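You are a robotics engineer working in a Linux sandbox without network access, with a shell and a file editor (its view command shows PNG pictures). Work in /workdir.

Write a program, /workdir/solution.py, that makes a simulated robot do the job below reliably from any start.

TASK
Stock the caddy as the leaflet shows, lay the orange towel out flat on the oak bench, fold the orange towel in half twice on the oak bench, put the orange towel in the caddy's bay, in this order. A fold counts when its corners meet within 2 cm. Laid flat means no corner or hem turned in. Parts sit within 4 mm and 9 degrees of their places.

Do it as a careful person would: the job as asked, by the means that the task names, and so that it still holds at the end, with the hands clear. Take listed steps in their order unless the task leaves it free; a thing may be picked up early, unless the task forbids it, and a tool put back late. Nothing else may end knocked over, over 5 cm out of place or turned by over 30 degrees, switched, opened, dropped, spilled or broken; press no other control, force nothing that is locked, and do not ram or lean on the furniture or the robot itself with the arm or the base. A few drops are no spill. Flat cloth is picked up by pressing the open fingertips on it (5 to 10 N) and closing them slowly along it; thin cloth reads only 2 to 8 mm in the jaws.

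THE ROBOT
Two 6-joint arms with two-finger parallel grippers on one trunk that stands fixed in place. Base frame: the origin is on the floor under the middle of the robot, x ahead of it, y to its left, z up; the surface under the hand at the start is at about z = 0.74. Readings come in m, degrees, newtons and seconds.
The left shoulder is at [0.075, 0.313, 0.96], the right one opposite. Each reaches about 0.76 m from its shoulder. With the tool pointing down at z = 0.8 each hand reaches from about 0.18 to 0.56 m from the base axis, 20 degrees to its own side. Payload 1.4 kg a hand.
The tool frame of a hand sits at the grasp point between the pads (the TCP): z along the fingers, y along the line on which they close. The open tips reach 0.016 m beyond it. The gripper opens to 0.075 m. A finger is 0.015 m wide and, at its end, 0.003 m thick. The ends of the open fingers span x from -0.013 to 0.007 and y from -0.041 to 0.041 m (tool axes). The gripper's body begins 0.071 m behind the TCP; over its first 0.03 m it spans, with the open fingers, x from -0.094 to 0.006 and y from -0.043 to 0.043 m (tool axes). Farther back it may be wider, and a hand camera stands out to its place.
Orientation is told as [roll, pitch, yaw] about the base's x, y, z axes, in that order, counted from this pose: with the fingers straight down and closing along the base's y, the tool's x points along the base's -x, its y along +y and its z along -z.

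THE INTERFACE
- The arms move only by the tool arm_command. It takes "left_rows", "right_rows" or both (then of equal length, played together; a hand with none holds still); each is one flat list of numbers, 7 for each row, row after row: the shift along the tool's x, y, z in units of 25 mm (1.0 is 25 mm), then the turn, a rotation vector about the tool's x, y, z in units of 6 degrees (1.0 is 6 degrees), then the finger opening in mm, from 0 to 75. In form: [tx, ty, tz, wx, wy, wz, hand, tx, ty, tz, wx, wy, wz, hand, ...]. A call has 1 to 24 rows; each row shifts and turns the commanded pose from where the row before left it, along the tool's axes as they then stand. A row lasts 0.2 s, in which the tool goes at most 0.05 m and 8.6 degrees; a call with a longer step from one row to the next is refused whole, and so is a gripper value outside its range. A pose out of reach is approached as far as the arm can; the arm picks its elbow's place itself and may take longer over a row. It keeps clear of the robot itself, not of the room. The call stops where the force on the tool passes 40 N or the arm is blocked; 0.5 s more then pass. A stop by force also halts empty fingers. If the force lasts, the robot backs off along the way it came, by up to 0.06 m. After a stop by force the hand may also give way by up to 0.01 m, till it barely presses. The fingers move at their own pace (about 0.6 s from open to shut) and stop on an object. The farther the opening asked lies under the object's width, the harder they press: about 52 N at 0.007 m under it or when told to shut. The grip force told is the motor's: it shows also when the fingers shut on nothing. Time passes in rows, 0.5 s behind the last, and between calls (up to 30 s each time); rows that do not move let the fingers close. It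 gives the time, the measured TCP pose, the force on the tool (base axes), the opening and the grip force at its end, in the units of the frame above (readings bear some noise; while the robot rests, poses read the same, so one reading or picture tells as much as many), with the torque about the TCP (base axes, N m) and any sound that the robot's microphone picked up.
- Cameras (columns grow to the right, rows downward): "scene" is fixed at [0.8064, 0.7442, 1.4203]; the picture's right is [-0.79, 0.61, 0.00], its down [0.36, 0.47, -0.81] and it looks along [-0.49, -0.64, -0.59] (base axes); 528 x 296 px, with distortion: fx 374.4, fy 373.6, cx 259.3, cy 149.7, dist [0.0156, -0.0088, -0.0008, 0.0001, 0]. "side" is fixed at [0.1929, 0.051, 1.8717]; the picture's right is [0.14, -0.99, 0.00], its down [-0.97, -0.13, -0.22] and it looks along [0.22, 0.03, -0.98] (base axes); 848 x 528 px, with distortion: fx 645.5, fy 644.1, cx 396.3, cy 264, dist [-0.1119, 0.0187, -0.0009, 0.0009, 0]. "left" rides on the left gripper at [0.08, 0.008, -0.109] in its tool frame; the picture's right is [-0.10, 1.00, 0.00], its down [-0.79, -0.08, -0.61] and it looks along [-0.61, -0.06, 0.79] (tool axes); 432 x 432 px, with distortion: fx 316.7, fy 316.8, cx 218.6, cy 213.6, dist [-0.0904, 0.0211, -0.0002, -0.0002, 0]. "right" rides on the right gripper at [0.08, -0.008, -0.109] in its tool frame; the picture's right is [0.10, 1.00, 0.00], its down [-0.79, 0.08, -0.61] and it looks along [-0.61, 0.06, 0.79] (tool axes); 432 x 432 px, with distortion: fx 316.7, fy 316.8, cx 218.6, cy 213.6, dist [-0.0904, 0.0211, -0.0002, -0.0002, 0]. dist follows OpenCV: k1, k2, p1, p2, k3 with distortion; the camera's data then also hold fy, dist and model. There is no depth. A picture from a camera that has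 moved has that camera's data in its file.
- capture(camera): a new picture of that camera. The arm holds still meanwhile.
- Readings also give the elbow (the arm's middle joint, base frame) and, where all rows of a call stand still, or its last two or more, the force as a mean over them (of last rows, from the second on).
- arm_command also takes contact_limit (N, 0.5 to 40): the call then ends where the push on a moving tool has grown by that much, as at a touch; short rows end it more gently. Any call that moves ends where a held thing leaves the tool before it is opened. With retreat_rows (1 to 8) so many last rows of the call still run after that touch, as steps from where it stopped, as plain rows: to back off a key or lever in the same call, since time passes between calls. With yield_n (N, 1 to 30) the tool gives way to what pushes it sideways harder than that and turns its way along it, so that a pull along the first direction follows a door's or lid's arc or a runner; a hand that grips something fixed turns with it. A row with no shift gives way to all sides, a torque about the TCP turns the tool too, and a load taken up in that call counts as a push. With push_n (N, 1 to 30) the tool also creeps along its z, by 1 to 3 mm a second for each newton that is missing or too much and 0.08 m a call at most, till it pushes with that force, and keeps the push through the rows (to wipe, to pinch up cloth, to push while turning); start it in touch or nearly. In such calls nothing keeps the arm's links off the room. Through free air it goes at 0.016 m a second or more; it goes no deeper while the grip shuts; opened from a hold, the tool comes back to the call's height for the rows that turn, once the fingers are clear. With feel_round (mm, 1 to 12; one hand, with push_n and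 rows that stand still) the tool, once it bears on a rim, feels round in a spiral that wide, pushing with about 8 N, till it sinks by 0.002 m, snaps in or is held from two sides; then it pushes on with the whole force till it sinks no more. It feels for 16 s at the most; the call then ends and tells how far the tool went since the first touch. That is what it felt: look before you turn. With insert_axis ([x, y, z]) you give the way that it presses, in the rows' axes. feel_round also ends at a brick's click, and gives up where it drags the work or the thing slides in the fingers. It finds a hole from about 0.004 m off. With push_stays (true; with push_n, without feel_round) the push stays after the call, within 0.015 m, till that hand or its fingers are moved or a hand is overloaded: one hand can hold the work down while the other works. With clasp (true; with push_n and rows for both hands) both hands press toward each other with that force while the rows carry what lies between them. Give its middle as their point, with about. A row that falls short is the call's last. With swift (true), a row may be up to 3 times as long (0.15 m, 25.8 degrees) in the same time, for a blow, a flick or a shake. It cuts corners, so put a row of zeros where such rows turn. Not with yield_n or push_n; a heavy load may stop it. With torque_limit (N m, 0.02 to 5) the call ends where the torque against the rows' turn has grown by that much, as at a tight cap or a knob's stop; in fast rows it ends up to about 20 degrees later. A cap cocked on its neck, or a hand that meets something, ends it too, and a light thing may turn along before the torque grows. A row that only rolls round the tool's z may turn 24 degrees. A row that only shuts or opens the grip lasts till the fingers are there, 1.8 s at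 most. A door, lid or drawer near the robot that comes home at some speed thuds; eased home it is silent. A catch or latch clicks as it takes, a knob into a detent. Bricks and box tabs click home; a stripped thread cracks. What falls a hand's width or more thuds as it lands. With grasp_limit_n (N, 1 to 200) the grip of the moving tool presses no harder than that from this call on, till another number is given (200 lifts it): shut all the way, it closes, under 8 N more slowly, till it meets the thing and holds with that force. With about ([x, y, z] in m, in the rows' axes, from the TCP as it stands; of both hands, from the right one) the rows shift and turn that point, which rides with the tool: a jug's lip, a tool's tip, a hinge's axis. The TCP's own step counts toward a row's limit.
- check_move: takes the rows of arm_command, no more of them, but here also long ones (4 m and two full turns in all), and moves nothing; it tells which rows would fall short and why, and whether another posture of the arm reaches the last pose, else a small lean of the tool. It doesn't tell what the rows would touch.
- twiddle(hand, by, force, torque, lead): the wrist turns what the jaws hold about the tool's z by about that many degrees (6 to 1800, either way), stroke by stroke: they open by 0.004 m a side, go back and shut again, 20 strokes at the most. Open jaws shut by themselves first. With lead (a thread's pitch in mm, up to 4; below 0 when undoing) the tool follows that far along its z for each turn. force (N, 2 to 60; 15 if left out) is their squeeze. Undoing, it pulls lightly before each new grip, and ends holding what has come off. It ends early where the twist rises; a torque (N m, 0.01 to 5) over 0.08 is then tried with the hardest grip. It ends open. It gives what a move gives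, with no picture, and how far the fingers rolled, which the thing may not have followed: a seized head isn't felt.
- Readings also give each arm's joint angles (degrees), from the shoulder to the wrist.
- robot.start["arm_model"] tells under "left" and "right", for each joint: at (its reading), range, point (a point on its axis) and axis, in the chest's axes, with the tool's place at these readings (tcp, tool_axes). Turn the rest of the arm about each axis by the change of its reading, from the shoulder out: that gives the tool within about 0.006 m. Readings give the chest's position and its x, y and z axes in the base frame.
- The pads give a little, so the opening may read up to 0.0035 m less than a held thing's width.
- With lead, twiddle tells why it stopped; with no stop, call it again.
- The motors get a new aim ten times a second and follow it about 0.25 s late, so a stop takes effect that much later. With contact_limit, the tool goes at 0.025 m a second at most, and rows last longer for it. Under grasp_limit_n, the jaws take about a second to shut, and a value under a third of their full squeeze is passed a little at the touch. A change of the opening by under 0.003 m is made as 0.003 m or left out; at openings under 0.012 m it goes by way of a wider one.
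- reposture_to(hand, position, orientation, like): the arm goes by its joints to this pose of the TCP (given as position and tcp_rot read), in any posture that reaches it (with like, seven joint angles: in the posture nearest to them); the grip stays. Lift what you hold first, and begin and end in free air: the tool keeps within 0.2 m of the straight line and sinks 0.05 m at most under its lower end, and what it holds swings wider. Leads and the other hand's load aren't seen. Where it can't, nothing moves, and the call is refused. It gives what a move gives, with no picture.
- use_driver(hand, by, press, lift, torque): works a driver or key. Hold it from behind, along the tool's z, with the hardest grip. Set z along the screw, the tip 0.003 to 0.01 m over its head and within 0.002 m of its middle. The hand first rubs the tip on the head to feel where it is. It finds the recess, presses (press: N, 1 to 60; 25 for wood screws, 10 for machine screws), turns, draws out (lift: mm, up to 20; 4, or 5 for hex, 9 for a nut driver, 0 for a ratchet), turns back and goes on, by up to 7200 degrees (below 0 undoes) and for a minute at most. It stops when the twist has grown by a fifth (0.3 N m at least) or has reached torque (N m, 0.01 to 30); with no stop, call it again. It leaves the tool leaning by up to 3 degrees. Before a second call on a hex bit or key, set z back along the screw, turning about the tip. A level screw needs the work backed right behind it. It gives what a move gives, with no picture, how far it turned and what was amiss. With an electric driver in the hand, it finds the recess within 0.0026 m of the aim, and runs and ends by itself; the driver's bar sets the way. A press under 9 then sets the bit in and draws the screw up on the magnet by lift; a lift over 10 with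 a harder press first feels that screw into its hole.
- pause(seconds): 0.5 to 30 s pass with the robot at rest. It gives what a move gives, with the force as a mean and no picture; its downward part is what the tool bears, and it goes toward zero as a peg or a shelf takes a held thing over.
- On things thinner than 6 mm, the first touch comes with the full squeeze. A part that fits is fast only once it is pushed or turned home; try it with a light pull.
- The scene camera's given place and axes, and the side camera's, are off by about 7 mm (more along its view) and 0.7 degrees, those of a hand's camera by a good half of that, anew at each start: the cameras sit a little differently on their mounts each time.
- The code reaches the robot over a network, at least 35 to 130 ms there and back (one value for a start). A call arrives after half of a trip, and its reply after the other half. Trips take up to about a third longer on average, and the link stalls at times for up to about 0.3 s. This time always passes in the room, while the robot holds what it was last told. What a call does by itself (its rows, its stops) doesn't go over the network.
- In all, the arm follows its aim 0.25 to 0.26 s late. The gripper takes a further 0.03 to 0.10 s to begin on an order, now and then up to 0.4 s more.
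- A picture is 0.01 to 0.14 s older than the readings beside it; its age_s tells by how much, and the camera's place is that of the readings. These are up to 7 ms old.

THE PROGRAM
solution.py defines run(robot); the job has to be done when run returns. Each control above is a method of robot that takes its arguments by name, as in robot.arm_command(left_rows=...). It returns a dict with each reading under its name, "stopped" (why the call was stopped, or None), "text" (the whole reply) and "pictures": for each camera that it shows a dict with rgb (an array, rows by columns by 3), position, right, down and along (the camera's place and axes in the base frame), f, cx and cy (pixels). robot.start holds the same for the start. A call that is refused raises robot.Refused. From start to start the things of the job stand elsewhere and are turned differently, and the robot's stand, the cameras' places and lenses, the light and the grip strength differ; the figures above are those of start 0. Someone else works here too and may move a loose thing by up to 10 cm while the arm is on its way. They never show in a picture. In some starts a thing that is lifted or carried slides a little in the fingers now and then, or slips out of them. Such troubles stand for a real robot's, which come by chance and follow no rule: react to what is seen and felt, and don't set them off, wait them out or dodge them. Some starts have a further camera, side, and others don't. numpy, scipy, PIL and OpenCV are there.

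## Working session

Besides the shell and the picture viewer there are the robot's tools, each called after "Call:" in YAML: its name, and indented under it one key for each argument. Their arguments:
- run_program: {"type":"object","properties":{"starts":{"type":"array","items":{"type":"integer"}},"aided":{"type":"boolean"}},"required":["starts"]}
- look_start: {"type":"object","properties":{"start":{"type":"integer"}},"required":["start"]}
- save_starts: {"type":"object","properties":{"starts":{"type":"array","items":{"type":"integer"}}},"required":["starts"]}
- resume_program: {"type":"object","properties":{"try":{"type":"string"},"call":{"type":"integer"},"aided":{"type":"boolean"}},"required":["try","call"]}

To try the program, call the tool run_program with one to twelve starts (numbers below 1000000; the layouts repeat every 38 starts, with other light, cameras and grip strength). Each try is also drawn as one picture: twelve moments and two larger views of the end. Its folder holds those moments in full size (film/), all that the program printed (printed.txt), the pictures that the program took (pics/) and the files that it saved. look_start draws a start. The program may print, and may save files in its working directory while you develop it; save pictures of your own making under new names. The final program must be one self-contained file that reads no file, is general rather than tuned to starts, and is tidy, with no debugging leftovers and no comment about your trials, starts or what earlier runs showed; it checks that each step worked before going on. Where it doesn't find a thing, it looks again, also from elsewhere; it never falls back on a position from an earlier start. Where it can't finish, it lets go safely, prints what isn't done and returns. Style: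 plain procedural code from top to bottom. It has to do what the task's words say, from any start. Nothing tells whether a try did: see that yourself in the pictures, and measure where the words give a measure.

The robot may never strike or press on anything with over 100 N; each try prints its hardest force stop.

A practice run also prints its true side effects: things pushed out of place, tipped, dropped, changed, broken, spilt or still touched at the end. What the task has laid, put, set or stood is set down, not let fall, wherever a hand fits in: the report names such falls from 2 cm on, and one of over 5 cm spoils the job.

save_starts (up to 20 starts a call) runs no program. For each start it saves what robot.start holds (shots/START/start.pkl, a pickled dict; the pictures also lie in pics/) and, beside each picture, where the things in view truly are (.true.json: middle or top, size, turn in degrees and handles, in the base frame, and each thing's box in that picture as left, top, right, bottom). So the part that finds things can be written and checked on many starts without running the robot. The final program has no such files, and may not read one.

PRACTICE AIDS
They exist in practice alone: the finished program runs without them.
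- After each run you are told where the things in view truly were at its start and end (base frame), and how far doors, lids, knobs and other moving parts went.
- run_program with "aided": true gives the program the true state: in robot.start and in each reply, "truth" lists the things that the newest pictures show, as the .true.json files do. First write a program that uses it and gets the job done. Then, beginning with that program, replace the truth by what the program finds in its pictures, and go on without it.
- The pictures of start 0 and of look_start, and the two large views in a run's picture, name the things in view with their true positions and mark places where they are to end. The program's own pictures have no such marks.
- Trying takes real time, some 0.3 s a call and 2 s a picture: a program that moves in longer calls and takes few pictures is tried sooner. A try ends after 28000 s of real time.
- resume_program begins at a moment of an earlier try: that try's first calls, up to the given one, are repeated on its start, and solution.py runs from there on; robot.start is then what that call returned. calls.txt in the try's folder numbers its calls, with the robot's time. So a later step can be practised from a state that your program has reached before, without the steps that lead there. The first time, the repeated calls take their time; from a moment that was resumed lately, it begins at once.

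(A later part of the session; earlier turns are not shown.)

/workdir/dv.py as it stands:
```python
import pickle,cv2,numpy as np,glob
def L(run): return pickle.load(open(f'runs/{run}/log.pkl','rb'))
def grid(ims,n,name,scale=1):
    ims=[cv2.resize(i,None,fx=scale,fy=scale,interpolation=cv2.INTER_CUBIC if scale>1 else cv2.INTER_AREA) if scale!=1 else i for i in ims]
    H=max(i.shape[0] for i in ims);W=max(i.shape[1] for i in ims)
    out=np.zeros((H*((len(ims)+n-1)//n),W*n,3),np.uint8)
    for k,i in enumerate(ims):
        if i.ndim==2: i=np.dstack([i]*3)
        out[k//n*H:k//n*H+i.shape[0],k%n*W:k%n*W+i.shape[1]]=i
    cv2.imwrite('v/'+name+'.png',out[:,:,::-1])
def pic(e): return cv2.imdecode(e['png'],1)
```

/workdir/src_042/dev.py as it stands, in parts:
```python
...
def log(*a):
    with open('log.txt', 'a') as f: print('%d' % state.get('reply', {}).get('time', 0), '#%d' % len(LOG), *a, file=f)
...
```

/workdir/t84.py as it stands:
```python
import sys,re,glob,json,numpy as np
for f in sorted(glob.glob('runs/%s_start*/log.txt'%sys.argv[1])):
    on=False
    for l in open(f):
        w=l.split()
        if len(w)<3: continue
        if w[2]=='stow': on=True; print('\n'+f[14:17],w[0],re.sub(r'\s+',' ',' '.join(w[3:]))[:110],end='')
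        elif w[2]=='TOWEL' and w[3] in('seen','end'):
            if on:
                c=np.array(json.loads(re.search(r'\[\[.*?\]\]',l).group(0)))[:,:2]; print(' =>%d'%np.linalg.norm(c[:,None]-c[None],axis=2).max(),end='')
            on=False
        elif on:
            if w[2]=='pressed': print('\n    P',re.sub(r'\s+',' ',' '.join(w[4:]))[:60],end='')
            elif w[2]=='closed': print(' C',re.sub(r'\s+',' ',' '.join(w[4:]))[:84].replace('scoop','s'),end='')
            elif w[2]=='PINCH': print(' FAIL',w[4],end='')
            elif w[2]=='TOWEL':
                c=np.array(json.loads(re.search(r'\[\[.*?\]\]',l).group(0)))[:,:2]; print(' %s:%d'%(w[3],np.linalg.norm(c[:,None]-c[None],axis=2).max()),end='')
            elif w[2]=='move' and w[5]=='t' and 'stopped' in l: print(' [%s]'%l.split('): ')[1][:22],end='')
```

```bash
cd /workdir; python t84.py 038 | grep -v "^[0-9]" | sed 's/stops so far[^[C]*//g' | cut -c1-210; sed -n '/^1313 /,/PINCH FAILED/p' runs/042_start230/log.txt | head -40 | cut -c1-200; diff <(sed -n '/^def close_on/,/^def has_cloth/p' src_038/towel.py) <(sed -n '/^def close_on/,/^def has_cloth/p' src/towel.py); grep -n '"scoop": 3' src_0*/towel.py
```

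```text
    P [ 2.7 -1.6 1.7 -0.4 -0.6 -0.4] [-1.3, -2.1, 12.7] stops so f C [-9.7 2.1 6. 0.1 1. 0.1] [4.5, 0.6, 9.7] 0.0127 s 16 
    P [ 0.9 -1.6 1.9 0.2 -0.7 -0.6] [-1.7, -0.1, 13.1] stops so fa C [-14.5 -1.9 9.1 -0.1 0.1 -5.2] [2.4, -0.3, 11.6] 0.0136 s 0 
    P [-1. -2.1 -0.6 0.7 -0.1 -0.2] [-1.1, -0.1, 16.1] stops so fa C [-2.3 1.3 0.6 1. 2.1 14.1] [4.7, -1.7, 12.1] 0.0144 s 32 
    P [ 0.1 -2.2 1. 0.2 -0.2 0.1] [1.1, 0.2, 15.3] C [-25.7 5.1 7.3 0.4 1.5 3.9] [-0.3, -0.9, 11.9] 0.0116 s 16 scooped:34 3pinched:35 3up:36 3down:47 opened:54 =>54
    P [-2.2 -2.7 0.9 -0.1 -0.5 -0.2] [-1.3, 0.1, 12.4] C [-14.1 -0.6 1.2 1.7 1.4 8.2] [4.3, 0.8, 10.5] 0.016 s 24 scooped:13 3pinched:13 3up:32 3down:12 opened:12 =>12
    P [-1. 0.1 -2. 0.3 -0.2 -0.1] [-0.4, -0.3, 14.0] C [-27.4 0.3 1.8 -0.5 -0.1 -1.9] [3.4, 0.3, 10.9] 0.0156 s 0 3pinched:13 3up:44 3down:17 opened:16 =>16
1313 #146 move r 9  [ 0.5331 -0.4223  0.9048] [-0.4  2.  -4.1] 74.9  stops so far: 1
1313 #147 caddy m0.65 n121 err[-0.  -1.1  0.5] tilt 0
1313 #147 stow 11.8 [ 0.337 -0.09   0.746 -2.794 12.    10.065] [ 0.19 -0.98  0.  ] [ 0.452 -0.448  0.77  10.88  12.     0.   ] [12.0, 12.0, 12.0, 12.0, 12.0, 12.0]
1313 #147 travel r 0.0 0.013 [0.052 0.035]
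1318 #147 move r 15  [ 0.3378 -0.0942  0.7966] [-0.8 -1.1 -1.9] 74.9  stops so far: 1
1319 #147 move r 4  [ 0.3366 -0.0935  0.7804] [-2.  -0.3 -0. ] 74.9  stops so far: 1
1320 #147 nudge r [-0.9 -0.3 -7.1] [ 0.1 -0.6  0.5] 
1321 #147 nudge r [0.6 0.1 0. ] [-1.9 -0.8 -0.7] 
1322 #147 nudge r [1.6 1.1 1. ] [ 0.5 -0.5 -1.3] 
1323 #147 nudge r [0.  0.  0.4] [ 1.5  1.3 -1.1] 
1324 #147 nudge r [1.9 0.6 0.9] [-0.6 -0.5  0.2] 
1325 #147 nudge r [ 2.2  1.3 -0.2] [ 1.4  0.5 -0.2] 
1326 #147 nudge r [ 1.8  0.9 -1.2] [ 0.4 -0.4 -0.2] 
1327 #147 nudge r [-1.  -0.5 -4.7] [0.1 0.6 1.4] 
1328 #147 nudge r [-0.1 -0.1 -3.1] [0.  0.1 0.8] 
1329 #147 nudge r [ 0.4  0.2 -2.6] [ 0.4 -1.1  3.5] 
1330 #147 nudge r [ 0.2 -0.5 -0.2] [-2.5 -1.3  2.3] 
1331 #147 nudge r [ 0.2 -1.8 -0.8] [ 0.   0.6 14.6] 
1331 #147 pressed right [ 5.1  0.6 -0.1 -0.4  0.3 -0.6] [0.0, 0.6, 14.6] stops so far: 1
1335 #147 move r 20 t [ 0.3488 -0.0833  0.7659] [28.2  8.2 39.4] 14.9 stopped in row 17 (right hand): the force on the tool passed its limit at 40 N (the readings are from after the stop); the command
1336 #147 nudge r [-1.4 -7.  -6.4] [-0.2 -1.8 15.6] 
1338 #147 move r 6 t [ 0.3488 -0.0883  0.7589] [25.4 21.9 29.9] 13.5  stops so far: 2, the hardest at 40 N
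1339 #147 closed right [11.   9.5 -2.4 -3.   0.3 16.6] [-2.7, -5.6, 19.9] 0.0135 scoop 32 stops so far: 2, the hardest at 40 N
1340 #147 move r 6  [ 0.353  -0.0798  0.7705] [ 3.4  3.9 -2.5] 12.5  stops so far: 2, the hardest at 40 N
1340 #147 PINCH FAILED [0.0125]
12a13
>             relax(hand)
src_035/towel.py:610:           2: {"opening": 0.054, "push": 12, "beyond": 0.006, "step": 0.0075, "scoop": 32, "least": 0.0035},
src_035/towel.py:611:           4: {"opening": 0.074, "push": 12, "beyond": 0.008, "step": 0.013, "scoop": 32, "least": 0.007}}
src_038/towel.py:622:           4: {"opening": 0.074, "push": 12, "beyond": 0.008, "step": 0.013, "scoop": 32, "least": 0.007}}
src_041/towel.py:696:           4: {"opening": 0.074, "push": 12, "beyond": 0.008, "level": BENCH_Z, "step": 0.013, "scoop": 32, "least": 0.0135}}
src_042/towel.py:719:           4: {"opening": 0.074, "push": 12, "beyond": 0.008, "level": BENCH_Z, "step": 0.013, "scoop": 32, "least": 0.0135}}
```

```bash
cd /workdir; cat > t85.py <<'E'
import sys,re,glob,json,numpy as np
np.set_printoptions(suppress=True,linewidth=200)
def C(l): return np.array(json.loads(re.search(r'\[\[.*?\]\]',l).group(0)))
for run in sys.argv[1:]:
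  for f in sorted(glob.glob('runs/%s_start*/log.txt'%run)):
    st=None; last=None; w2=None
    for l in open(f):
        w=l.split()
        if len(w)<3: continue
        if w[2]=='fold2': st='f2'
        elif w[2]=='stow':
            st='stow'; before=last; ws=[]
            v=re.findall(r'\[(.*?)\]',l); hold=np.array(v[0].split(),float); way=np.array(v[1].split(),float); end=np.array(v[2].split(),float); mid=[]
        elif w[2]=='move' and st=='f2' and w[5]=='t': w2=re.findall(r'\] ([\d.]+)',l)[-1] if float(re.findall(r'\] ([\d.]+)',l)[-1])<20 else w2
        elif w[2]=='move' and st=='stow':
            x=float(re.findall(r'\] (-?[\d.]+)',l)[-1])
            if x<32: ws.append(x)
        elif w[2]=='PINCH' and st=='stow': mid.append('X')
        elif w[2]=='TOWEL' and w[3] in('seen','end'):
            last=C(l)
            if st=='stow':
                turn=0 if mid else np.radians(end[3]-hold[3])
                R=np.array([[np.cos(turn),np.sin(turn)],[-np.sin(turn),np.cos(turn)]])
                o=np.argsort(before[:,2]); b=before[o,:2]; a=last[o,:2]@R.T
                S=lambda c:np.linalg.norm(c[:,None]-c[None],axis=2).max()
                b=b-b.mean(0); a=a-a.mean(0)
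                print(f[5:8],f[14:17].strip('/l'),''.join(mid) or ' ','yaw%4d'%hold[3],'w2',w2,'%2d>%3d'%(S(b),S(a)),'dx',(a-b)[:,0].round().astype(int),'dy',(a-b)[:,1].round().astype(int),'y0',b[:,1].round().astype(int),'z',last[o,2]-740,ws[:9])
            st=None
E
python t85.py 033 034 035 038 042
```

```text
Traceback (most recent call last):
  File "/workdir/t85.py", line 13, in <module>
    v=re.findall(r'\[(.*?)\]',l); hold=np.array(v[0].split(),float); way=np.array(v[1].split(),float); end=np.array(v[2].split(),float); mid=[]
                                                                                                                    ~^^^
IndexError: list index out of range
```

```bash
cd /workdir; sed -i "s/        elif w\[2\]=='stow':/        elif w[2]=='stow' and l.count('[')>=3:/" t85.py; python t85.py 034 035 038 042 2>&1 | cut -c1-220
```

```text
034 78 X yaw   5 w2 6.5 47> 47 dx [ 3 -3 -2  2] dy [ 3 -1 -2  1] y0 [-24  17   9  -3] z [ 3  3  9 22] [7.0]
034 78 X yaw  12 w2 6.5 47> 50 dx [ 2 -4  0  2] dy [ 1 -1  0  1] y0 [-21  16   7  -2] z [ 3  3  8 21] [8.3]
034 78   yaw  17 w2 6.5 50> 74 dx [-16  61 -14 -30] dy [ -5  18 -10  -3] y0 [-20  15   7  -1] z [ 9  9  9 24] [12.5, 12.3, 12.3, 12.3]
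034 79 X yaw   0 w2 8.2 18> 18 dx [ 4  0 -2 -2] dy [ 0 -1  1  1] y0 [  4   3 -13   5] z [ 3  9 13 27] [7.8]
034 79 X yaw  -4 w2 8.2 18> 17 dx [-2  0  1  0] dy [-1  0  2  0] y0 [  4   2 -12   6] z [ 3  8 14 24] [8.5]
034 79   yaw  -1 w2 8.2 17>141 dx [ 97 -26 -33 -38] dy [ 30 -22  -8   0] y0 [  3   2 -10   6] z [ 8  9 11 22] [15.0, 14.6, 10.5, 10.9]
034 83 X yaw   1 w2 6.6 29> 29 dx [0 0 0 0] dy [0 0 0 0] y0 [ 10   8 -17  -2] z [ 3  8 14 25] []
034 83 X yaw   1 w2 6.6 29> 29 dx [0 0 0 0] dy [0 0 0 0] y0 [ 10   8 -17  -2] z [ 3  8 14 25] []
034 83 X yaw   1 w2 6.6 29> 29 dx [0 0 0 0] dy [0 0 0 0] y0 [ 10   8 -17  -2] z [ 3  8 14 25] []
034 83 X yaw   1 w2 6.6 29> 29 dx [0 0 0 0] dy [0 0 0 0] y0 [ 10   8 -17  -2] z [ 3  8 14 25] []
034 84 X yaw  -1 w2 6.2 16> 14 dx [ 2  4  0 -6] dy [-2 -4  2  4] y0 [ 8 -2 -8  2] z [ 3  7 11 20] [13.3]
034 84   yaw   0 w2 6.2 14> 20 dx [ 4  3 -5 -2] dy [-2 -6  7  0] y0 [ 6 -5 -6  5] z [ 9 16 19 27] [14.4, 14.3, 14.3, 14.3]
034 89 X yaw   5 w2 7.7 15> 13 dx [-2  4 -2  0] dy [-2  0  2  1] y0 [ 4  0 -9  4] z [ 3  7 11 24] [8.5]
034 89 X yaw  14 w2 7.7 13> 17 dx [-4  1  2  1] dy [-1  0 -1  1] y0 [ 2  0 -7  5] z [ 3  7 11 23] [8.8]
034 89   yaw  25 w2 7.7 17> 48 dx [ 38 -13  -8 -18] dy [-1  2  1 -2] y0 [ 1  0 -8  6] z [ 9  9 12 21] [8.2, 8.2, 8.0, 8.0]
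034 90 X yaw   0 w2 6.0 11> 15 dx [  6   4  -1 -10] dy [ 1 -4  3 -1] y0 [-1  1 -3  2] z [ 3  7 16 24] [8.0]
034 90 X yaw   5 w2 6.0 15> 17 dx [-1  2  0  0] dy [ 1  0 -1 -1] y0 [ 0 -2  0  2] z [ 3  7 15 24] [9.0]
034 90   yaw   8 w2 6.0 17> 34 dx [ 5  5 -3 -8] dy [-2 -9  4  7] y0 [ 2 -2  0  1] z [ 9  9 18 27] [9.6, 9.6, 9.6, 9.6]
034 96 X yaw  -4 w2 8.8 16> 17 dx [-4  3  2  0] dy [ 0 -6  2  3] y0 [  4   2 -10   6] z [ 5  9 15 23] [8.0]
034 96 X yaw   2 w2 8.8 17> 18 dx [ 3  2 -3 -2] dy [ 0  2 -1  0] y0 [ 4 -4 -8  9] z [ 5  9 16 21] [12.0]
034 96   yaw   3 w2 8.8 18> 20 dx [-2  1  0  1] dy [ 0 -1  0  2] y0 [  4  -2 -10   8] z [10 14 21 31] [12.4, 12.0, 12.0, 12.0]
034 98 X yaw  -6 w2 7.0 26> 23 dx [ 1  1  1 -4] dy [ 3  0  0 -3] y0 [ -2   3 -14  12] z [ 3  9 18 28] [8.3]
034 98 X yaw  -5 w2 7.0 23> 20 dx [ 1  0  2 -4] dy [ 4  1  0 -4] y0 [  1   3 -14   9] z [ 3  9 18 25] [8.0]
034 98   yaw  -5 w2 7.0 20> 94 dx [ 42   9 -28 -23] dy [ 43 -18  -8 -17] y0 [  5   4 -14   5] z [ 8  9 22 36] [8.8, 8.6, 8.3, 8.3]
035 129   yaw   4 w2 7.0 25> 27 dx [ 4  0  3 -8] dy [ 2 -2  0 -2] y0 [-14  -1   4  11] z [ 3  3  9 19] [17.1, 17.1, 17.1, 17.1]
035 129   yaw  10 w2 7.0 32> 31 dx [ 0 -3  3  1] dy [ 2 -2  0  0] y0 [ -2 -14   4  12] z [ 3  3  9 22] [11.2, 11.2, 11.2, 10.9]
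035 129   yaw   8 w2 7.0 31> 30 dx [ 6  0 -3 -4] dy [-3  3  1 -1] y0 [  0 -15   4  11] z [ 9  9 15 29] [16.8, 16.8, 16.4, 16.4]
035 130   yaw  -1 w2 7.8 20> 18 dx [ 4  3 -1 -7] dy [-1 -3  3  1] y0 [  1   2 -11   9] z [ 3  9 16 22] [24.6, 13.2, 12.0, 12.0, 12.0, 11.7]
035 130   yaw   0 w2 7.8 18> 18 dx [ 0  3 -1 -1] dy [ 1 -1  0 -1] y0 [ 0 -1 -8 10] z [ 3  8 17 25] [16.8, 17.7, 13.2, 12.9, 12.9, 12.9]
035 130   yaw  -2 w2 7.8 18> 24 dx [ 3  0 -4  0] dy [-3 -5  2  7] y0 [ 1 -2 -8  9] z [ 9 14 22 31] [24.0, 14.7, 12.9, 12.9, 12.9, 12.9]
035 132   yaw  -9 w2 9.9 20> 21 dx [ 9  2 -4 -6] dy [ 2 -2  2 -1] y0 [  5   0 -11   5] z [ 3  6 12 15] [30.8, 8.7, 8.5, 8.5, 8.5]
035 132   yaw   4 w2 9.9 21> 27 dx [-6 -2  6  2] dy [ 6  2 -2 -6] y0 [  8  -2 -10   4] z [ 3  3 13 17] [22.3, 12.2, 9.4, 9.2, 9.2, 8.7]
035 132   yaw  30 w2 9.9 27> 23 dx [ 5  1 -2 -5] dy [-9 -3  8  5] y0 [ 13   0 -12  -1] z [20 37 46 35] [12.9, 11.7, 11.3, 11.0, 10.8]
035 133   yaw   0 w2 6.3 29> 36 dx [-3  5  4 -5] dy [ 6 -7  1 -1] y0 [  9   2 -17   6] z [ 4  3  4 27] [10.9, 10.1, 10.1, 10.1, 10.1]
035 133   yaw  10 w2 6.3 36> 58 dx [  4 -10   8  -2] dy [-3 10 -4 -3] y0 [ -5  15 -16   5] z [ 3  4  3 23] [15.0, 12.3, 10.1, 10.1, 10.1]
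035 133   yaw  15 w2 6.3 58> 53 dx [-12 -10  34 -12] dy [-1 -1  7 -5] y0 [-20  -8  25   2] z [ 9  9  9 22] [16.8, 15.4, 15.0, 14.7, 14.7]
035 137   yaw  -5 w2 7.3 19> 18 dx [ 4  0  2 -5] dy [-4  4  0  0] y0 [  2 -11   2   8] z [ 3  8 16 26] [17.9, 14.3, 13.8, 13.4, 13.4, 13.4]
035 137   yaw  12 w2 7.3 18> 34 dx [-12   6   4   2] dy [15 -2 -7 -5] y0 [-2 -8  2  7] z [ 3  3  3 21] [28.7, 12.2, 11.1, 10.7, 10.7, 10.5]
035 137   yaw  12 w2 7.3 34> 60 dx [-18   2   2  14] dy [13 -2 -4 -8] y0 [ 13  -5 -10   2] z [ 9  9  9 24] [12.2, 10.9, 10.0, 9.7, 9.5]
035 138   yaw   5 w2 7.6 26> 92 dx [ 38 -13 -14 -12] dy [ 48 -14 -16 -17] y0 [  1   3 -14  10] z [ 2  3  6 16] [30.2, 8.5, 8.5, 8.5, 8.5]
035 138   yaw   0 w2 7.6 92> 80 dx [-3  0  2  0] dy [-8 -1  3  6] y0 [ 49 -11 -30  -7] z [ 8  9 13 35] [25.9, 12.8, 12.6, 12.1, 12.1]
035 151   yaw   5 w2 6.1 32> 26 dx [ 2  0 -2  0] dy [-1  3  2 -5] y0 [-2 -6 -6 16] z [ 3  9 14 21] [15.8, 14.2, 13.9, 13.9, 13.8]
035 151   yaw  10 w2 6.1 26> 82 dx [ 40 -12 -14 -14] dy [ 50 -19 -17 -13] y0 [-3 -3 -4 11] z [ 2  3 10 15] [25.0, 11.7, 11.1, 11.0, 11.0, 10.9]
035 151   yaw   4 w2 6.1 82> 29 dx [-48  14  16  18] dy [-42  13  13  15] y0 [ 46 -22 -22  -2] z [ 9  9 16 26] [12.4, 11.6, 11.3, 11.2, 11.3]
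038 152   yaw  95 w2 5.0 31> 42 dx [ 8 -3  4 -9] dy [ 5  1 -9  2] y0 [  6 -10  -8  12] z [ 3  3  9 14] [12.7, 11.8, 11.5, 11.5, 11.5]
038 152   yaw  98 w2 5.0 42> 42 dx [-1  2 -2  0] dy [-3 -4 -1  8] y0 [ 12  -9 -16  14] z [ 3  3  8 14] [13.6, 12.1, 11.8, 11.8, 12.1]
038 172   yaw  77 w2 8.2 22> 22 dx [ 5  2 -8  1] dy [ 2 -4 -1  2] y0 [-1 -1 -9 10] z [ 9 15 22 26] [14.4, 12.9, 12.5, 12.5, 12.5]
038 174   yaw  86 w2 7.0 29> 54 dx [ 21   3  -4 -21] dy [ -6 -12   0  18] y0 [ 12   4 -14  -1] z [3 3 3 1] [11.6, 10.8, 10.6, 10.6, 10.4]
038 176   yaw  96 w2 4.6 13> 12 dx [ 5  7 -5 -8] dy [-5 -1  2  4] y0 [ 7 -3 -6  1] z [ 3  7 11 29] [16.0, 15.6, 15.2, 15.2, 15.2]
038 176   yaw  84 w2 4.6 12> 16 dx [ 0  2  2 -4] dy [ 0  2 -4  2] y0 [ 2 -4 -4  5] z [ 3  8 12 29] [15.6, 15.2, 15.2, 15.2, 15.2]
042 230 X yaw  -2 w2 7.3 16> 15 dx [ 7  0  0 -6] dy [-1 -2  3  0] y0 [ 6  1 -9  3] z [ 3  3 18 24] [14.9, 13.5, 12.5]
042 230 X yaw   0 w2 7.3 15> 14 dx [ 0 -4  2  3] dy [-1  0  1  1] y0 [-1  5 -6  3] z [ 5  3 17 25] [14.9, 12.9]
042 230   yaw   3 w2 7.3 14> 17 dx [-9  4  1  4] dy [ 1 -5  5  0] y0 [ 4 -2 -6  4] z [ 9  9 21 26] [15.8, 14.9, 14.9, 14.9, 14.5]
042 230 X yaw  -2 w2 12.2 19> 24 dx [ 2  1  0 -3] dy [ 0 -2  2  1] y0 [ 0 -4 -6 10] z [ 4  6  8 18] [20.1, 14.5, 12.5]
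042 232 X yaw   0 w2 8.7 13> 15 dx [ 3  3 -1 -6] dy [ 7 -1 -2 -3] y0 [ 0 -4 -4  8] z [ 3 10 13 25] [10.4, 9.8]
042 232 X yaw  11 w2 8.7 15> 15 dx [-1 -3  1  4] dy [ 1 -1  0 -1] y0 [ 7 -5 -6  5] z [ 3  9 13 24] [21.6, 13.2, 10.6]
042 232   yaw  19 w2 8.7 15> 19 dx [  4   4   2 -10] dy [-2 -2  2  2] y0 [ 8 -6 -6  4] z [ 9 17 21 32] [18.2, 13.4, 12.0, 11.8, 11.2, 11.2]
042 237 X yaw  -2 w2 7.6 12> 17 dx [-3  2  1 -1] dy [ 2 -2 -2  2] y0 [-1 -5 -1  6] z [ 4  9 17 22] [14.9, 12.5]
042 237 X yaw  -9 w2 7.6 17> 16 dx [ 2 -2 -1  1] dy [ 1  0 -1  1] y0 [ 1 -7 -3  8] z [ 4  8 15 20] [14.9, 13.2, 12.2]
042 237   yaw -15 w2 7.6 16> 13 dx [ 1 -2  0  1] dy [ 4  2 -3 -3] y0 [ 2 -7 -4  9] z [ 9 14 21 26] [14.5, 14.5, 13.5, 13.2, 12.9, 12.9]
042 239   yaw  -4 w2 7.0 10> 32 dx [ 17   6  -9 -15] dy [  8  -1   3 -10] y0 [ 3  1 -7  3] z [ 3 20 27 37] [27.0, 27.0, 27.3, 27.0, 26.7, 26.5, 26.5]
042 239 X yaw   0 w2 13.2 15> 29 dx [13 -2 -4 -7] dy [ 4 -3 -1  0] y0 [ 0 -2 -7  8] z [ 3  3 10 21] [20.3, 13.8, 10.5]
042 239   yaw   3 w2 13.2 29> 35 dx [ 21 -14  -1  -6] dy [-4 -7  3  7] y0 [-5  4 -8  8] z [10  9 31 35] [19.7, 13.0, 12.4, 12.2, 11.9, 11.9]
042 242 X yaw  -5 w2 8.6 13> 11 dx [ 2  5 -3 -4] dy [ 2 -6  2  2] y0 [-5  5 -4  3] z [ 3  9 13 25] [15.8, 11.9]
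042 242   yaw  -6 w2 8.6 11>235 dx [120 -51 -30 -39] dy [-101   -2   35   69] y0 [-3  0 -1  5] z [  9 -20  -6  -9] [27.1, 27.4, 27.4, 27.1, 26.7, 26.7, 26.7, 26.7]
042 247 X yaw   0 w2 6.7 14> 16 dx [ 6 -2 -2 -2] dy [-2 -2  0  4] y0 [ 6 -3 -7  4] z [ 3  8 14 20] [10.9, 10.2]
042 249 X yaw  -1 w2 6.0 13> 16 dx [ 7 -4  0 -3] dy [ 1 -5  1  2] y0 [-1  0 -6  6] z [ 3  9 15 23] [16.5, 12.6, 9.3]
042 249 X yaw   0 w2 6.0 16> 18 dx [ 0  1  0 -2] dy [0 0 0 0] y0 [ 0 -4 -4  8] z [ 3  8 14 26] [19.2, 13.2, 12.6]
042 249   yaw   0 w2 6.0 18> 24 dx [-6  4 -1  3] dy [ 2 -6  4  0] y0 [ 1 -5 -4  8] z [ 9 18 20 32] [19.5, 15.0, 13.5, 13.2, 13.2, 13.2]
042 249 X yaw  -4 w2 6.9 18> 18 dx [ 0  2 -2 -2] dy [ 2  0 -2  0] y0 [ 5 -4 -3  2] z [ 3  7 16 23] [22.8, 14.4, 12.6]
042 249 X yaw  -1 w2 6.9 18> 18 dx [ 0  0 -2  2] dy [ 2 -1  1 -1] y0 [ 6 -4 -4  2] z [ 3  8 17 23] [30.0, 14.7, 12.6]
042 249   yaw  -5 w2 6.9 18> 16 dx [ 2  2 -2 -1] dy [ 0 -1 -1  2] y0 [ 8 -5 -4  0] z [24 12 31 39] [19.8, 14.7, 13.8, 13.5, 13.5, 13.5]
042 256   yaw   0 w2 6.2 17> 37 dx [-13  -6  11   9] dy [10 -4 -4 -2] y0 [ 4 -4 -8  8] z [50 27 21 39] [29.9, 30.2, 30.2, 30.2, 29.8, 29.6, 29.6]
042 256   yaw   0 w2 7.0 14> 32 dx [ 4  4 -2 -6] dy [ -4 -11   7   7] y0 [ 2 -5 -5  7] z [ 9  9 23 32] [15.5, 13.8, 13.7, 12.7, 12.2]
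```

```bash
cd /workdir; cat t23.py; cat t78.py | head -30
```

```text
from dv import *
import sys
# run:k for hand views, run:tag:cam for snaps
ims=[]
for a in sys.argv[3:]:
    p=a.split(':'); D=L(p[0])
    if len(p)==2: im=pic(D['log'][int(p[1])])
    else:
        im=cv2.imdecode([s for s in D['snaps'] if s[0]==p[1] and s[1]==p[2]][int(p[3]) if len(p)>3 else 0][2],1)
        if p[2]=='side': im=im[60:492,210:642]
        else: im=cv2.resize(im[20:296,110:386],(432,432),interpolation=cv2.INTER_CUBIC)
    ims.append(im)
grid(ims,int(sys.argv[1]),'a',float(sys.argv[2]))
from lib2 import *
import sys,re,json,glob,pickle
if not os.path.exists('/tmp/cl2.pkl'):
    S=[]
    for f in sorted(glob.glob('runs/041_start*/log.txt')):
        s=f.split('/')[1]; log_=load(s); trims=0
        for l in open(f):
            w=l.split()
            if len(w)>4 and w[2]=='fold2': trims=0
            if len(w)>4 and w[2]=='trim': trims+=1
            if len(w)>4 and w[2]=='fold1': trims=0
            if len(w)>4 and w[2]=='CORNERS' and trims<1:
                e=log_[int(w[1][1:])-1]; v=vw(e); T=tr(e,'towel'); C=np.array(T['own_corners']); top=float(w[4])
                P=np.array(json.loads(re.search(r'\[\[.*?\]\]',l).group(0)))/1000; w0=np.array(json.loads(re.search(r'\]\] (\[.*?\])',l).group(1)))
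                if top<.76: C=C[np.argsort(C[:,1]*SIDES[w[3]])[2:]]
                S.append((s[-3:]+w[3][0]+'SP'[top>.76],{k:x for k,x in v.items() if k not in('png','truth','things')},C,np.append(P[-1],top-.001),np.array([w0,cross(UP,w0)*-1]),P))
    pickle.dump(S,open('/tmp/cl2.pkl','wb'))
S=pickle.load(open('/tmp/cl2.pkl','rb'))
ims=[]
for name,v,C,corner,ways,P in S:
    if np.array(ways[1])@(corner-np.array([.36,.05,0]))<0 and 0: ways[1]*=-1
    span=np.arange(-0.065,0.03,0.0005); points=corner+span[:,None,None]*ways[0]+span[None,:,None]*ways[1]
    im=np.clip(np.dstack([sample(v['colour'][...,k],project(v,points)) for k in range(3)]),0,255)
    g=np.log(im[...,:2].sum(-1)+20); m=np.median(g[im[...,0]>1.3*im[...,1]]); im=np.dstack([np.clip((g-m)*300+150,0,255)]*3).astype(np.uint8).copy()
    def px(p): return (int((np.append(p[:2],0)-points[0,0]*[1,1,0])@np.linalg.pinv(ways)[:,1]/0.0005),int((np.append(p[:2],0)-points[0,0]*[1,1,0])@np.linalg.pinv(ways)[:,0]/0.0005))
    for c in C: cv2.circle(im,px(c),2,(0,255,0),-1)
    cv2.circle(im,px(P[0]),5,(255,0,0),1)
    for o in P[1:-1]: cv2.circle(im,px(o),4,(255,255,0),1)
    cv2.putText(im,'%s e%d t%d'%(name,spread(np.pad(P[:-1],((0,0),(0,1))))*1000,spread(C)*1000),(2,12),0,0.45,(255,0,255),1); ims.append(im)
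grid(ims,8,'a')
```

```bash
cd /workdir; grep -v " nudge \| travel " runs/042_start229/log.txt | sed -n '/STOCK white/,$p' | cut -c1-210 | head -48; python t79.py 042 | tail -32
```

```text
200 #35 STOCK white True miss[ -1.9  -1.4 -22. ] tilt 0
204 #35 move r 15  [ 0.2915 -0.3915  0.9711] [ 1.5 -1.5  1.1] 43.9  
204 #35 plan left red 13.6 (30, 0.064, 16.0, 16.0, 0.0065)
204 #35 plan right red 11.3 (50, 0.056, 13.8, 14.2, 0.0138)
207 #35 move l 7  [0.3109 0.3588 0.919 ] [ 0.6 -1.8 -0.4] 70.1  
207 #36 pick red m1.00 n125 err[1.1 1.1 0.2] tilt 0
209 #36 move l 6  [0.3334 0.3706 0.8883] [1.4 2.4 2.8] 70.1  
209 #37 again red m0.97 n115 err[0.4 1.6 0.6] tilt 0
211 #37 move l 7  [0.3493 0.373  0.8037] [-2.1 -0.9 -4.8] 70.1  
217 #37 gripped red 0.0346
218 #37 move l 5  [0.3523 0.3736 0.8425] [ 0.2 -0.3  2.9] 33.6  
218 #38 carried red err[1.7 0.6 1.5] tilt 0 tool [ 1. -0.] 33.6
218 #38 held left red None 
226 #38 move l 32  [ 0.2956 -0.1155  0.8289] [-4.9  3.9 -5.6] 33.6  
226 #39 carried red err[ 2.3 -0.1  0.1] tilt 2 tool [0. 1.] 33.6
226 #39 held left red None 
228 #39 move l 4  [ 0.3029 -0.1188  0.8162] [2.5 0.6 0.7] 33.6  
233 #39 down red [ 4.3 -1.4 -0.3]
237 #39 move l 7  [ 0.2997 -0.1062  0.8856] [ 4.8 -3.   5.2] 61.9  
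237 #40 stood red m0.92 n100 err[1.7 1.  0.5] tilt 0
237 #40 plan right red 11.6 (50, 0.056, 14.2, 14.2, 0.0138)
243 #40 move l 23  [0.2902 0.3936 0.9701] [0.2 3.6 0.1] 61.9  
247 #40 move r 18  [ 0.2897 -0.1589  0.9116] [ 0.8 -0.2 -1. ] 69.8  
247 #41 pick red m1.00 n123 err[ 0.5  2.2 -0.2] tilt 0
250 #41 move r 9  [ 0.2877 -0.1489  0.8687] [-2.3  0.6  0.4] 69.8  
250 #42 again red m0.96 n86 err[0.4 0.9 0.8] tilt 0
252 #42 move r 6  [ 0.3027 -0.1197  0.7944] [-0.7  0.3 -2.4] 69.8  
254 #42 gripped red 0.0391
256 #42 move r 5  [ 0.3069 -0.1182  0.8296] [ 2.  -0.   3.7] 33.4  
256 #43 carried red err[1.2 2.9 3.7] tilt 1 tool [ 0. -1.] 33.4
256 #43 held right red None 
267 #43 move r 46  [ 0.5907 -0.3306  0.8394] [-2.6 -3.2 -6.1] 33.4  
267 #44 carried red err[ 2.  -3.6  2.4] tilt 1 tool [-1.  0.] 33.4
267 #44 held right red None 
267 #44 hover red m0.94 n182 err[-2.3 -0.8 -0.9] tilt 0
268 #44 move r 3  [ 0.5919 -0.3267  0.8309] [-0.7  1.  -2.1] 33.4  
277 #44 in [-0.5 -0.2  2.1] 9
277 #45 hover red m0.94 n203 err[-1.9 -1.2 -1.3] tilt 0
277 #45 rim red -3.1 [ 1.4 -3.6  0.5] miss[-5.3  2.4  0. ] tilt 0
294 #45 feel [ 8.6 -7.9 -4.1] [3.4, 0.2, 5.2] None the right tool went since the first touch: [0.0023, -0.0021, -0.0041]
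297 #45 move r 5  [ 0.5921 -0.3177  0.8336] [  1.4   6.6 -10.9] 33.4  
297 #46 carried red err[ 2.6 -4.2  0.7] tilt 23 tool [2. 3.] 33.4
297 #46 held right red (0.47, array([-0.8, -0. , -9.9])) m0.47 n17 err[ 1.5 -4.3 -9.2] tilt 23
297 #46 hover red m0.97 n198 err[-2.  -1.2  0.1] tilt 0
298 #46 move r 5  [ 0.5911 -0.3226  0.8479] [-0.7  1.   1.9] 33.4  
312 #46 in [ 0.7  0.4 -8.3] 14
318 #46 floor red [  3.8  -1.1 -13.6]
322 #46 move r 7  [ 0.582  -0.2936  0.8947] [2.7 0.1 5.4] 62.4  Traceback (most recent call last):
  File "/workdir/t79.py", line 13, in <module>
    a=(c0[N[0]]-c0[N[1]])*[1,1,0]; nl=np.linalg.norm(a); a/=nl; lat=np.array([-a[1],a[0],0]); on=True; info='near%d far%d'%(nl,np.linalg.norm(c0[F[0]]-c0[F[1]])); ws=[]; guard=0; m=w[3]
                                                                                                                                                                                     ~^^^
IndexError: list index out of range
```

```bash
cd /workdir; python t80.py 7 042_start234:0-20; grep " pair \| PINCH\|TOWEL pinched\|TOWEL seen\|other arm\|span" runs/042_start234/log.txt | grep -v span | sed -n 3,34p | cut -c1-215
```

```text
646 #93 TOWEL pinched [[378, 151, 743], [302, 51, 747], [551, 77, 743], [510, 224, 743]] 0.39 0.794 
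691 #97 TOWEL seen [[238, 275, 743], [248, -36, 743], [516, 116, 743], [545, 269, 745]] 0.81 0.774 
691 #97 pair 5.3 [0.547 0.271] [0.24  0.277] -0.4 {'l': [0.517, 0.249, -103.227, 12.0], 'r': [0.272, 0.259, 70.773, 30.0]}
691 #97 pair 5.8 [0.24  0.277] [ 0.249 -0.04 ] 4.4 {'l': [0.248, 0.243, -10.447, -12.0], 'r': [0.253, -0.004, -1.447, -12.0]}
726 #97 TOWEL pinched [[241, 239, 756], [258, -11, 743], [516, 116, 743], [541, 272, 746]] 0.76 0.774 
767 #101 TOWEL seen [[233, 292, 743], [220, -26, 746], [429, 5, 743], [544, 231, 747]] 0.88 0.78 
767 #101 pair 6.9 [0.549 0.235] [0.234 0.29 ] -1.4 {'l': [0.509, 0.229, -111.809, 12.0], 'r': [0.268, 0.272, 77.191, 36.0]}
794 #101 move r 28  [0.3155 0.2296 0.8076] [ 48.9 -36.9  16.7] 49.9 out of reach right hand out of reach, approached as far as the arm can: row 24 (row 24: the arm would meet the other arm; short by 0.011 m and 1.0 
795 #101 move r 10  [0.3102 0.2377 0.8009] [ 43.6 -28.8  28. ] 49.9 out of reach right hand out of reach, approached as far as the arm can: row 2 (row 2: the arm would meet the other arm; short by 0.006 m and 1.0 de
800 #101 PINCH FAILED [0.0499, 0.0499]
804 #101 move l 7  [0.5119 0.2252 0.7826] [  0.1  -2.7 -34.8] 49.9 out of reach right hand out of reach, approached as far as the arm can: row 3 (row 3: the arm would meet the other arm; short by 0.006 m and 0.0 deg
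804 #101 move r 7  [0.2835 0.2638 0.7896] [ -1.3   4.9 -45.1] 49.9 out of reach right hand out of reach, approached as far as the arm can: row 3 (row 3: the arm would meet the other arm; short by 0.006 m and 0.0 deg
829 #105 TOWEL seen [[233, 292, 743], [220, -26, 746], [429, 5, 743], [544, 230, 746]] 0.88 0.78 
829 #105 pair 5.9 [0.544 0.233] [0.236 0.291] -1.1 {'l': [0.5, 0.225, -112.729, 12.0], 'r': [0.274, 0.261, 61.271, 30.0]}
858 #105 move r 29  [0.3818 0.1339 0.8599] [ 109.7 -124.1   68.6] 60.1 out of reach right hand out of reach, approached as far as the arm can: row 20 (row 20: the arm would meet the other arm; short by 0.023 m and 2
859 #105 move r 25  [0.3808 0.1344 0.8568] [ 108.8 -123.6   83.5] 60.1 out of reach right hand out of reach, approached as far as the arm can: row 1 (row 1: the arm would meet the other arm; short by 0.013 m and 1.0
863 #105 PINCH FAILED [0.0601, 0.0601]
891 #109 TOWEL seen [[233, 292, 743], [220, -26, 746], [429, 5, 743], [544, 231, 747]] 0.88 0.78 
891 #109 pair 10.5 [0.549 0.234] [0.235 0.292] -0.9 {'l': [0.493, 0.222, -97.435, 6.0], 'r': [0.279, 0.256, 61.565, 30.0]}
891 #109 pair 10.4 [0.235 0.292] [ 0.221 -0.026] 3.9 {'l': [0.253, 0.24, -14.565, -12.0], 'r': [0.269, 0.006, 54.435, 12.0]}
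935 #109 TOWEL pinched [[238, 274, 743], [217, 11, 744], [410, -4, 743], [536, 237, 747]] 0.76 0.78 
978 #113 TOWEL seen [[207, 306, 743], [202, 20, 744], [492, 3, 744], [483, 291, 743]] 0.84 0.779 
978 #113 pair 6.3 [0.494 0.006] [0.503 0.292] 4.6 {'l': [0.471, 0.27, -43.836, 18.0], 'r': [0.478, 0.04, 10.164, 18.0]}
1020 #113 TOWEL pinched [[208, 307, 743], [201, 20, 744], [487, 29, 743], [446, 291, 756]] 0.79 0.776 
1065 #117 TOWEL seen [[266, 333, 743], [221, 19, 748], [530, -28, 743], [498, 267, 743]] 0.96 0.764 
1065 #117 pair 4.4 [0.266 0.332] [0.222 0.02 ] 4.0 {'l': [0.274, 0.298, -19.96, 0.0], 'r': [0.252, 0.044, 34.04, -6.0]}
1100 #117 PINCH FAILED [0.0042, 0.0]
1124 #121 TOWEL seen [[263, 328, 743], [209, 42, 748], [516, -29, 743], [499, 264, 743]] 0.93 0.765 
1124 #121 pair 5.0 [0.268 0.33 ] [0.209 0.041] 3.4 {'l': [0.284, 0.29, -23.572, 6.0], 'r': [0.249, 0.073, -44.572, -6.0]}
1163 #121 TOWEL pinched [[260, 300, 771], [235, 65, 743], [508, -26, 743], [501, 262, 743]] 0.86 0.785 
1208 #125 TOWEL seen [[229, 309, 743], [204, -2, 751], [436, -26, 743], [454, 285, 748]] 0.88 0.756 
1208 #125 pair 2.7 [ 0.477 -0.03 ] [0.495 0.287] 5.5 {'l': [0.477, 0.255, -15.251, 12.0], 'r': [0.463, 0.008, 8.749, 12.0]}
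```

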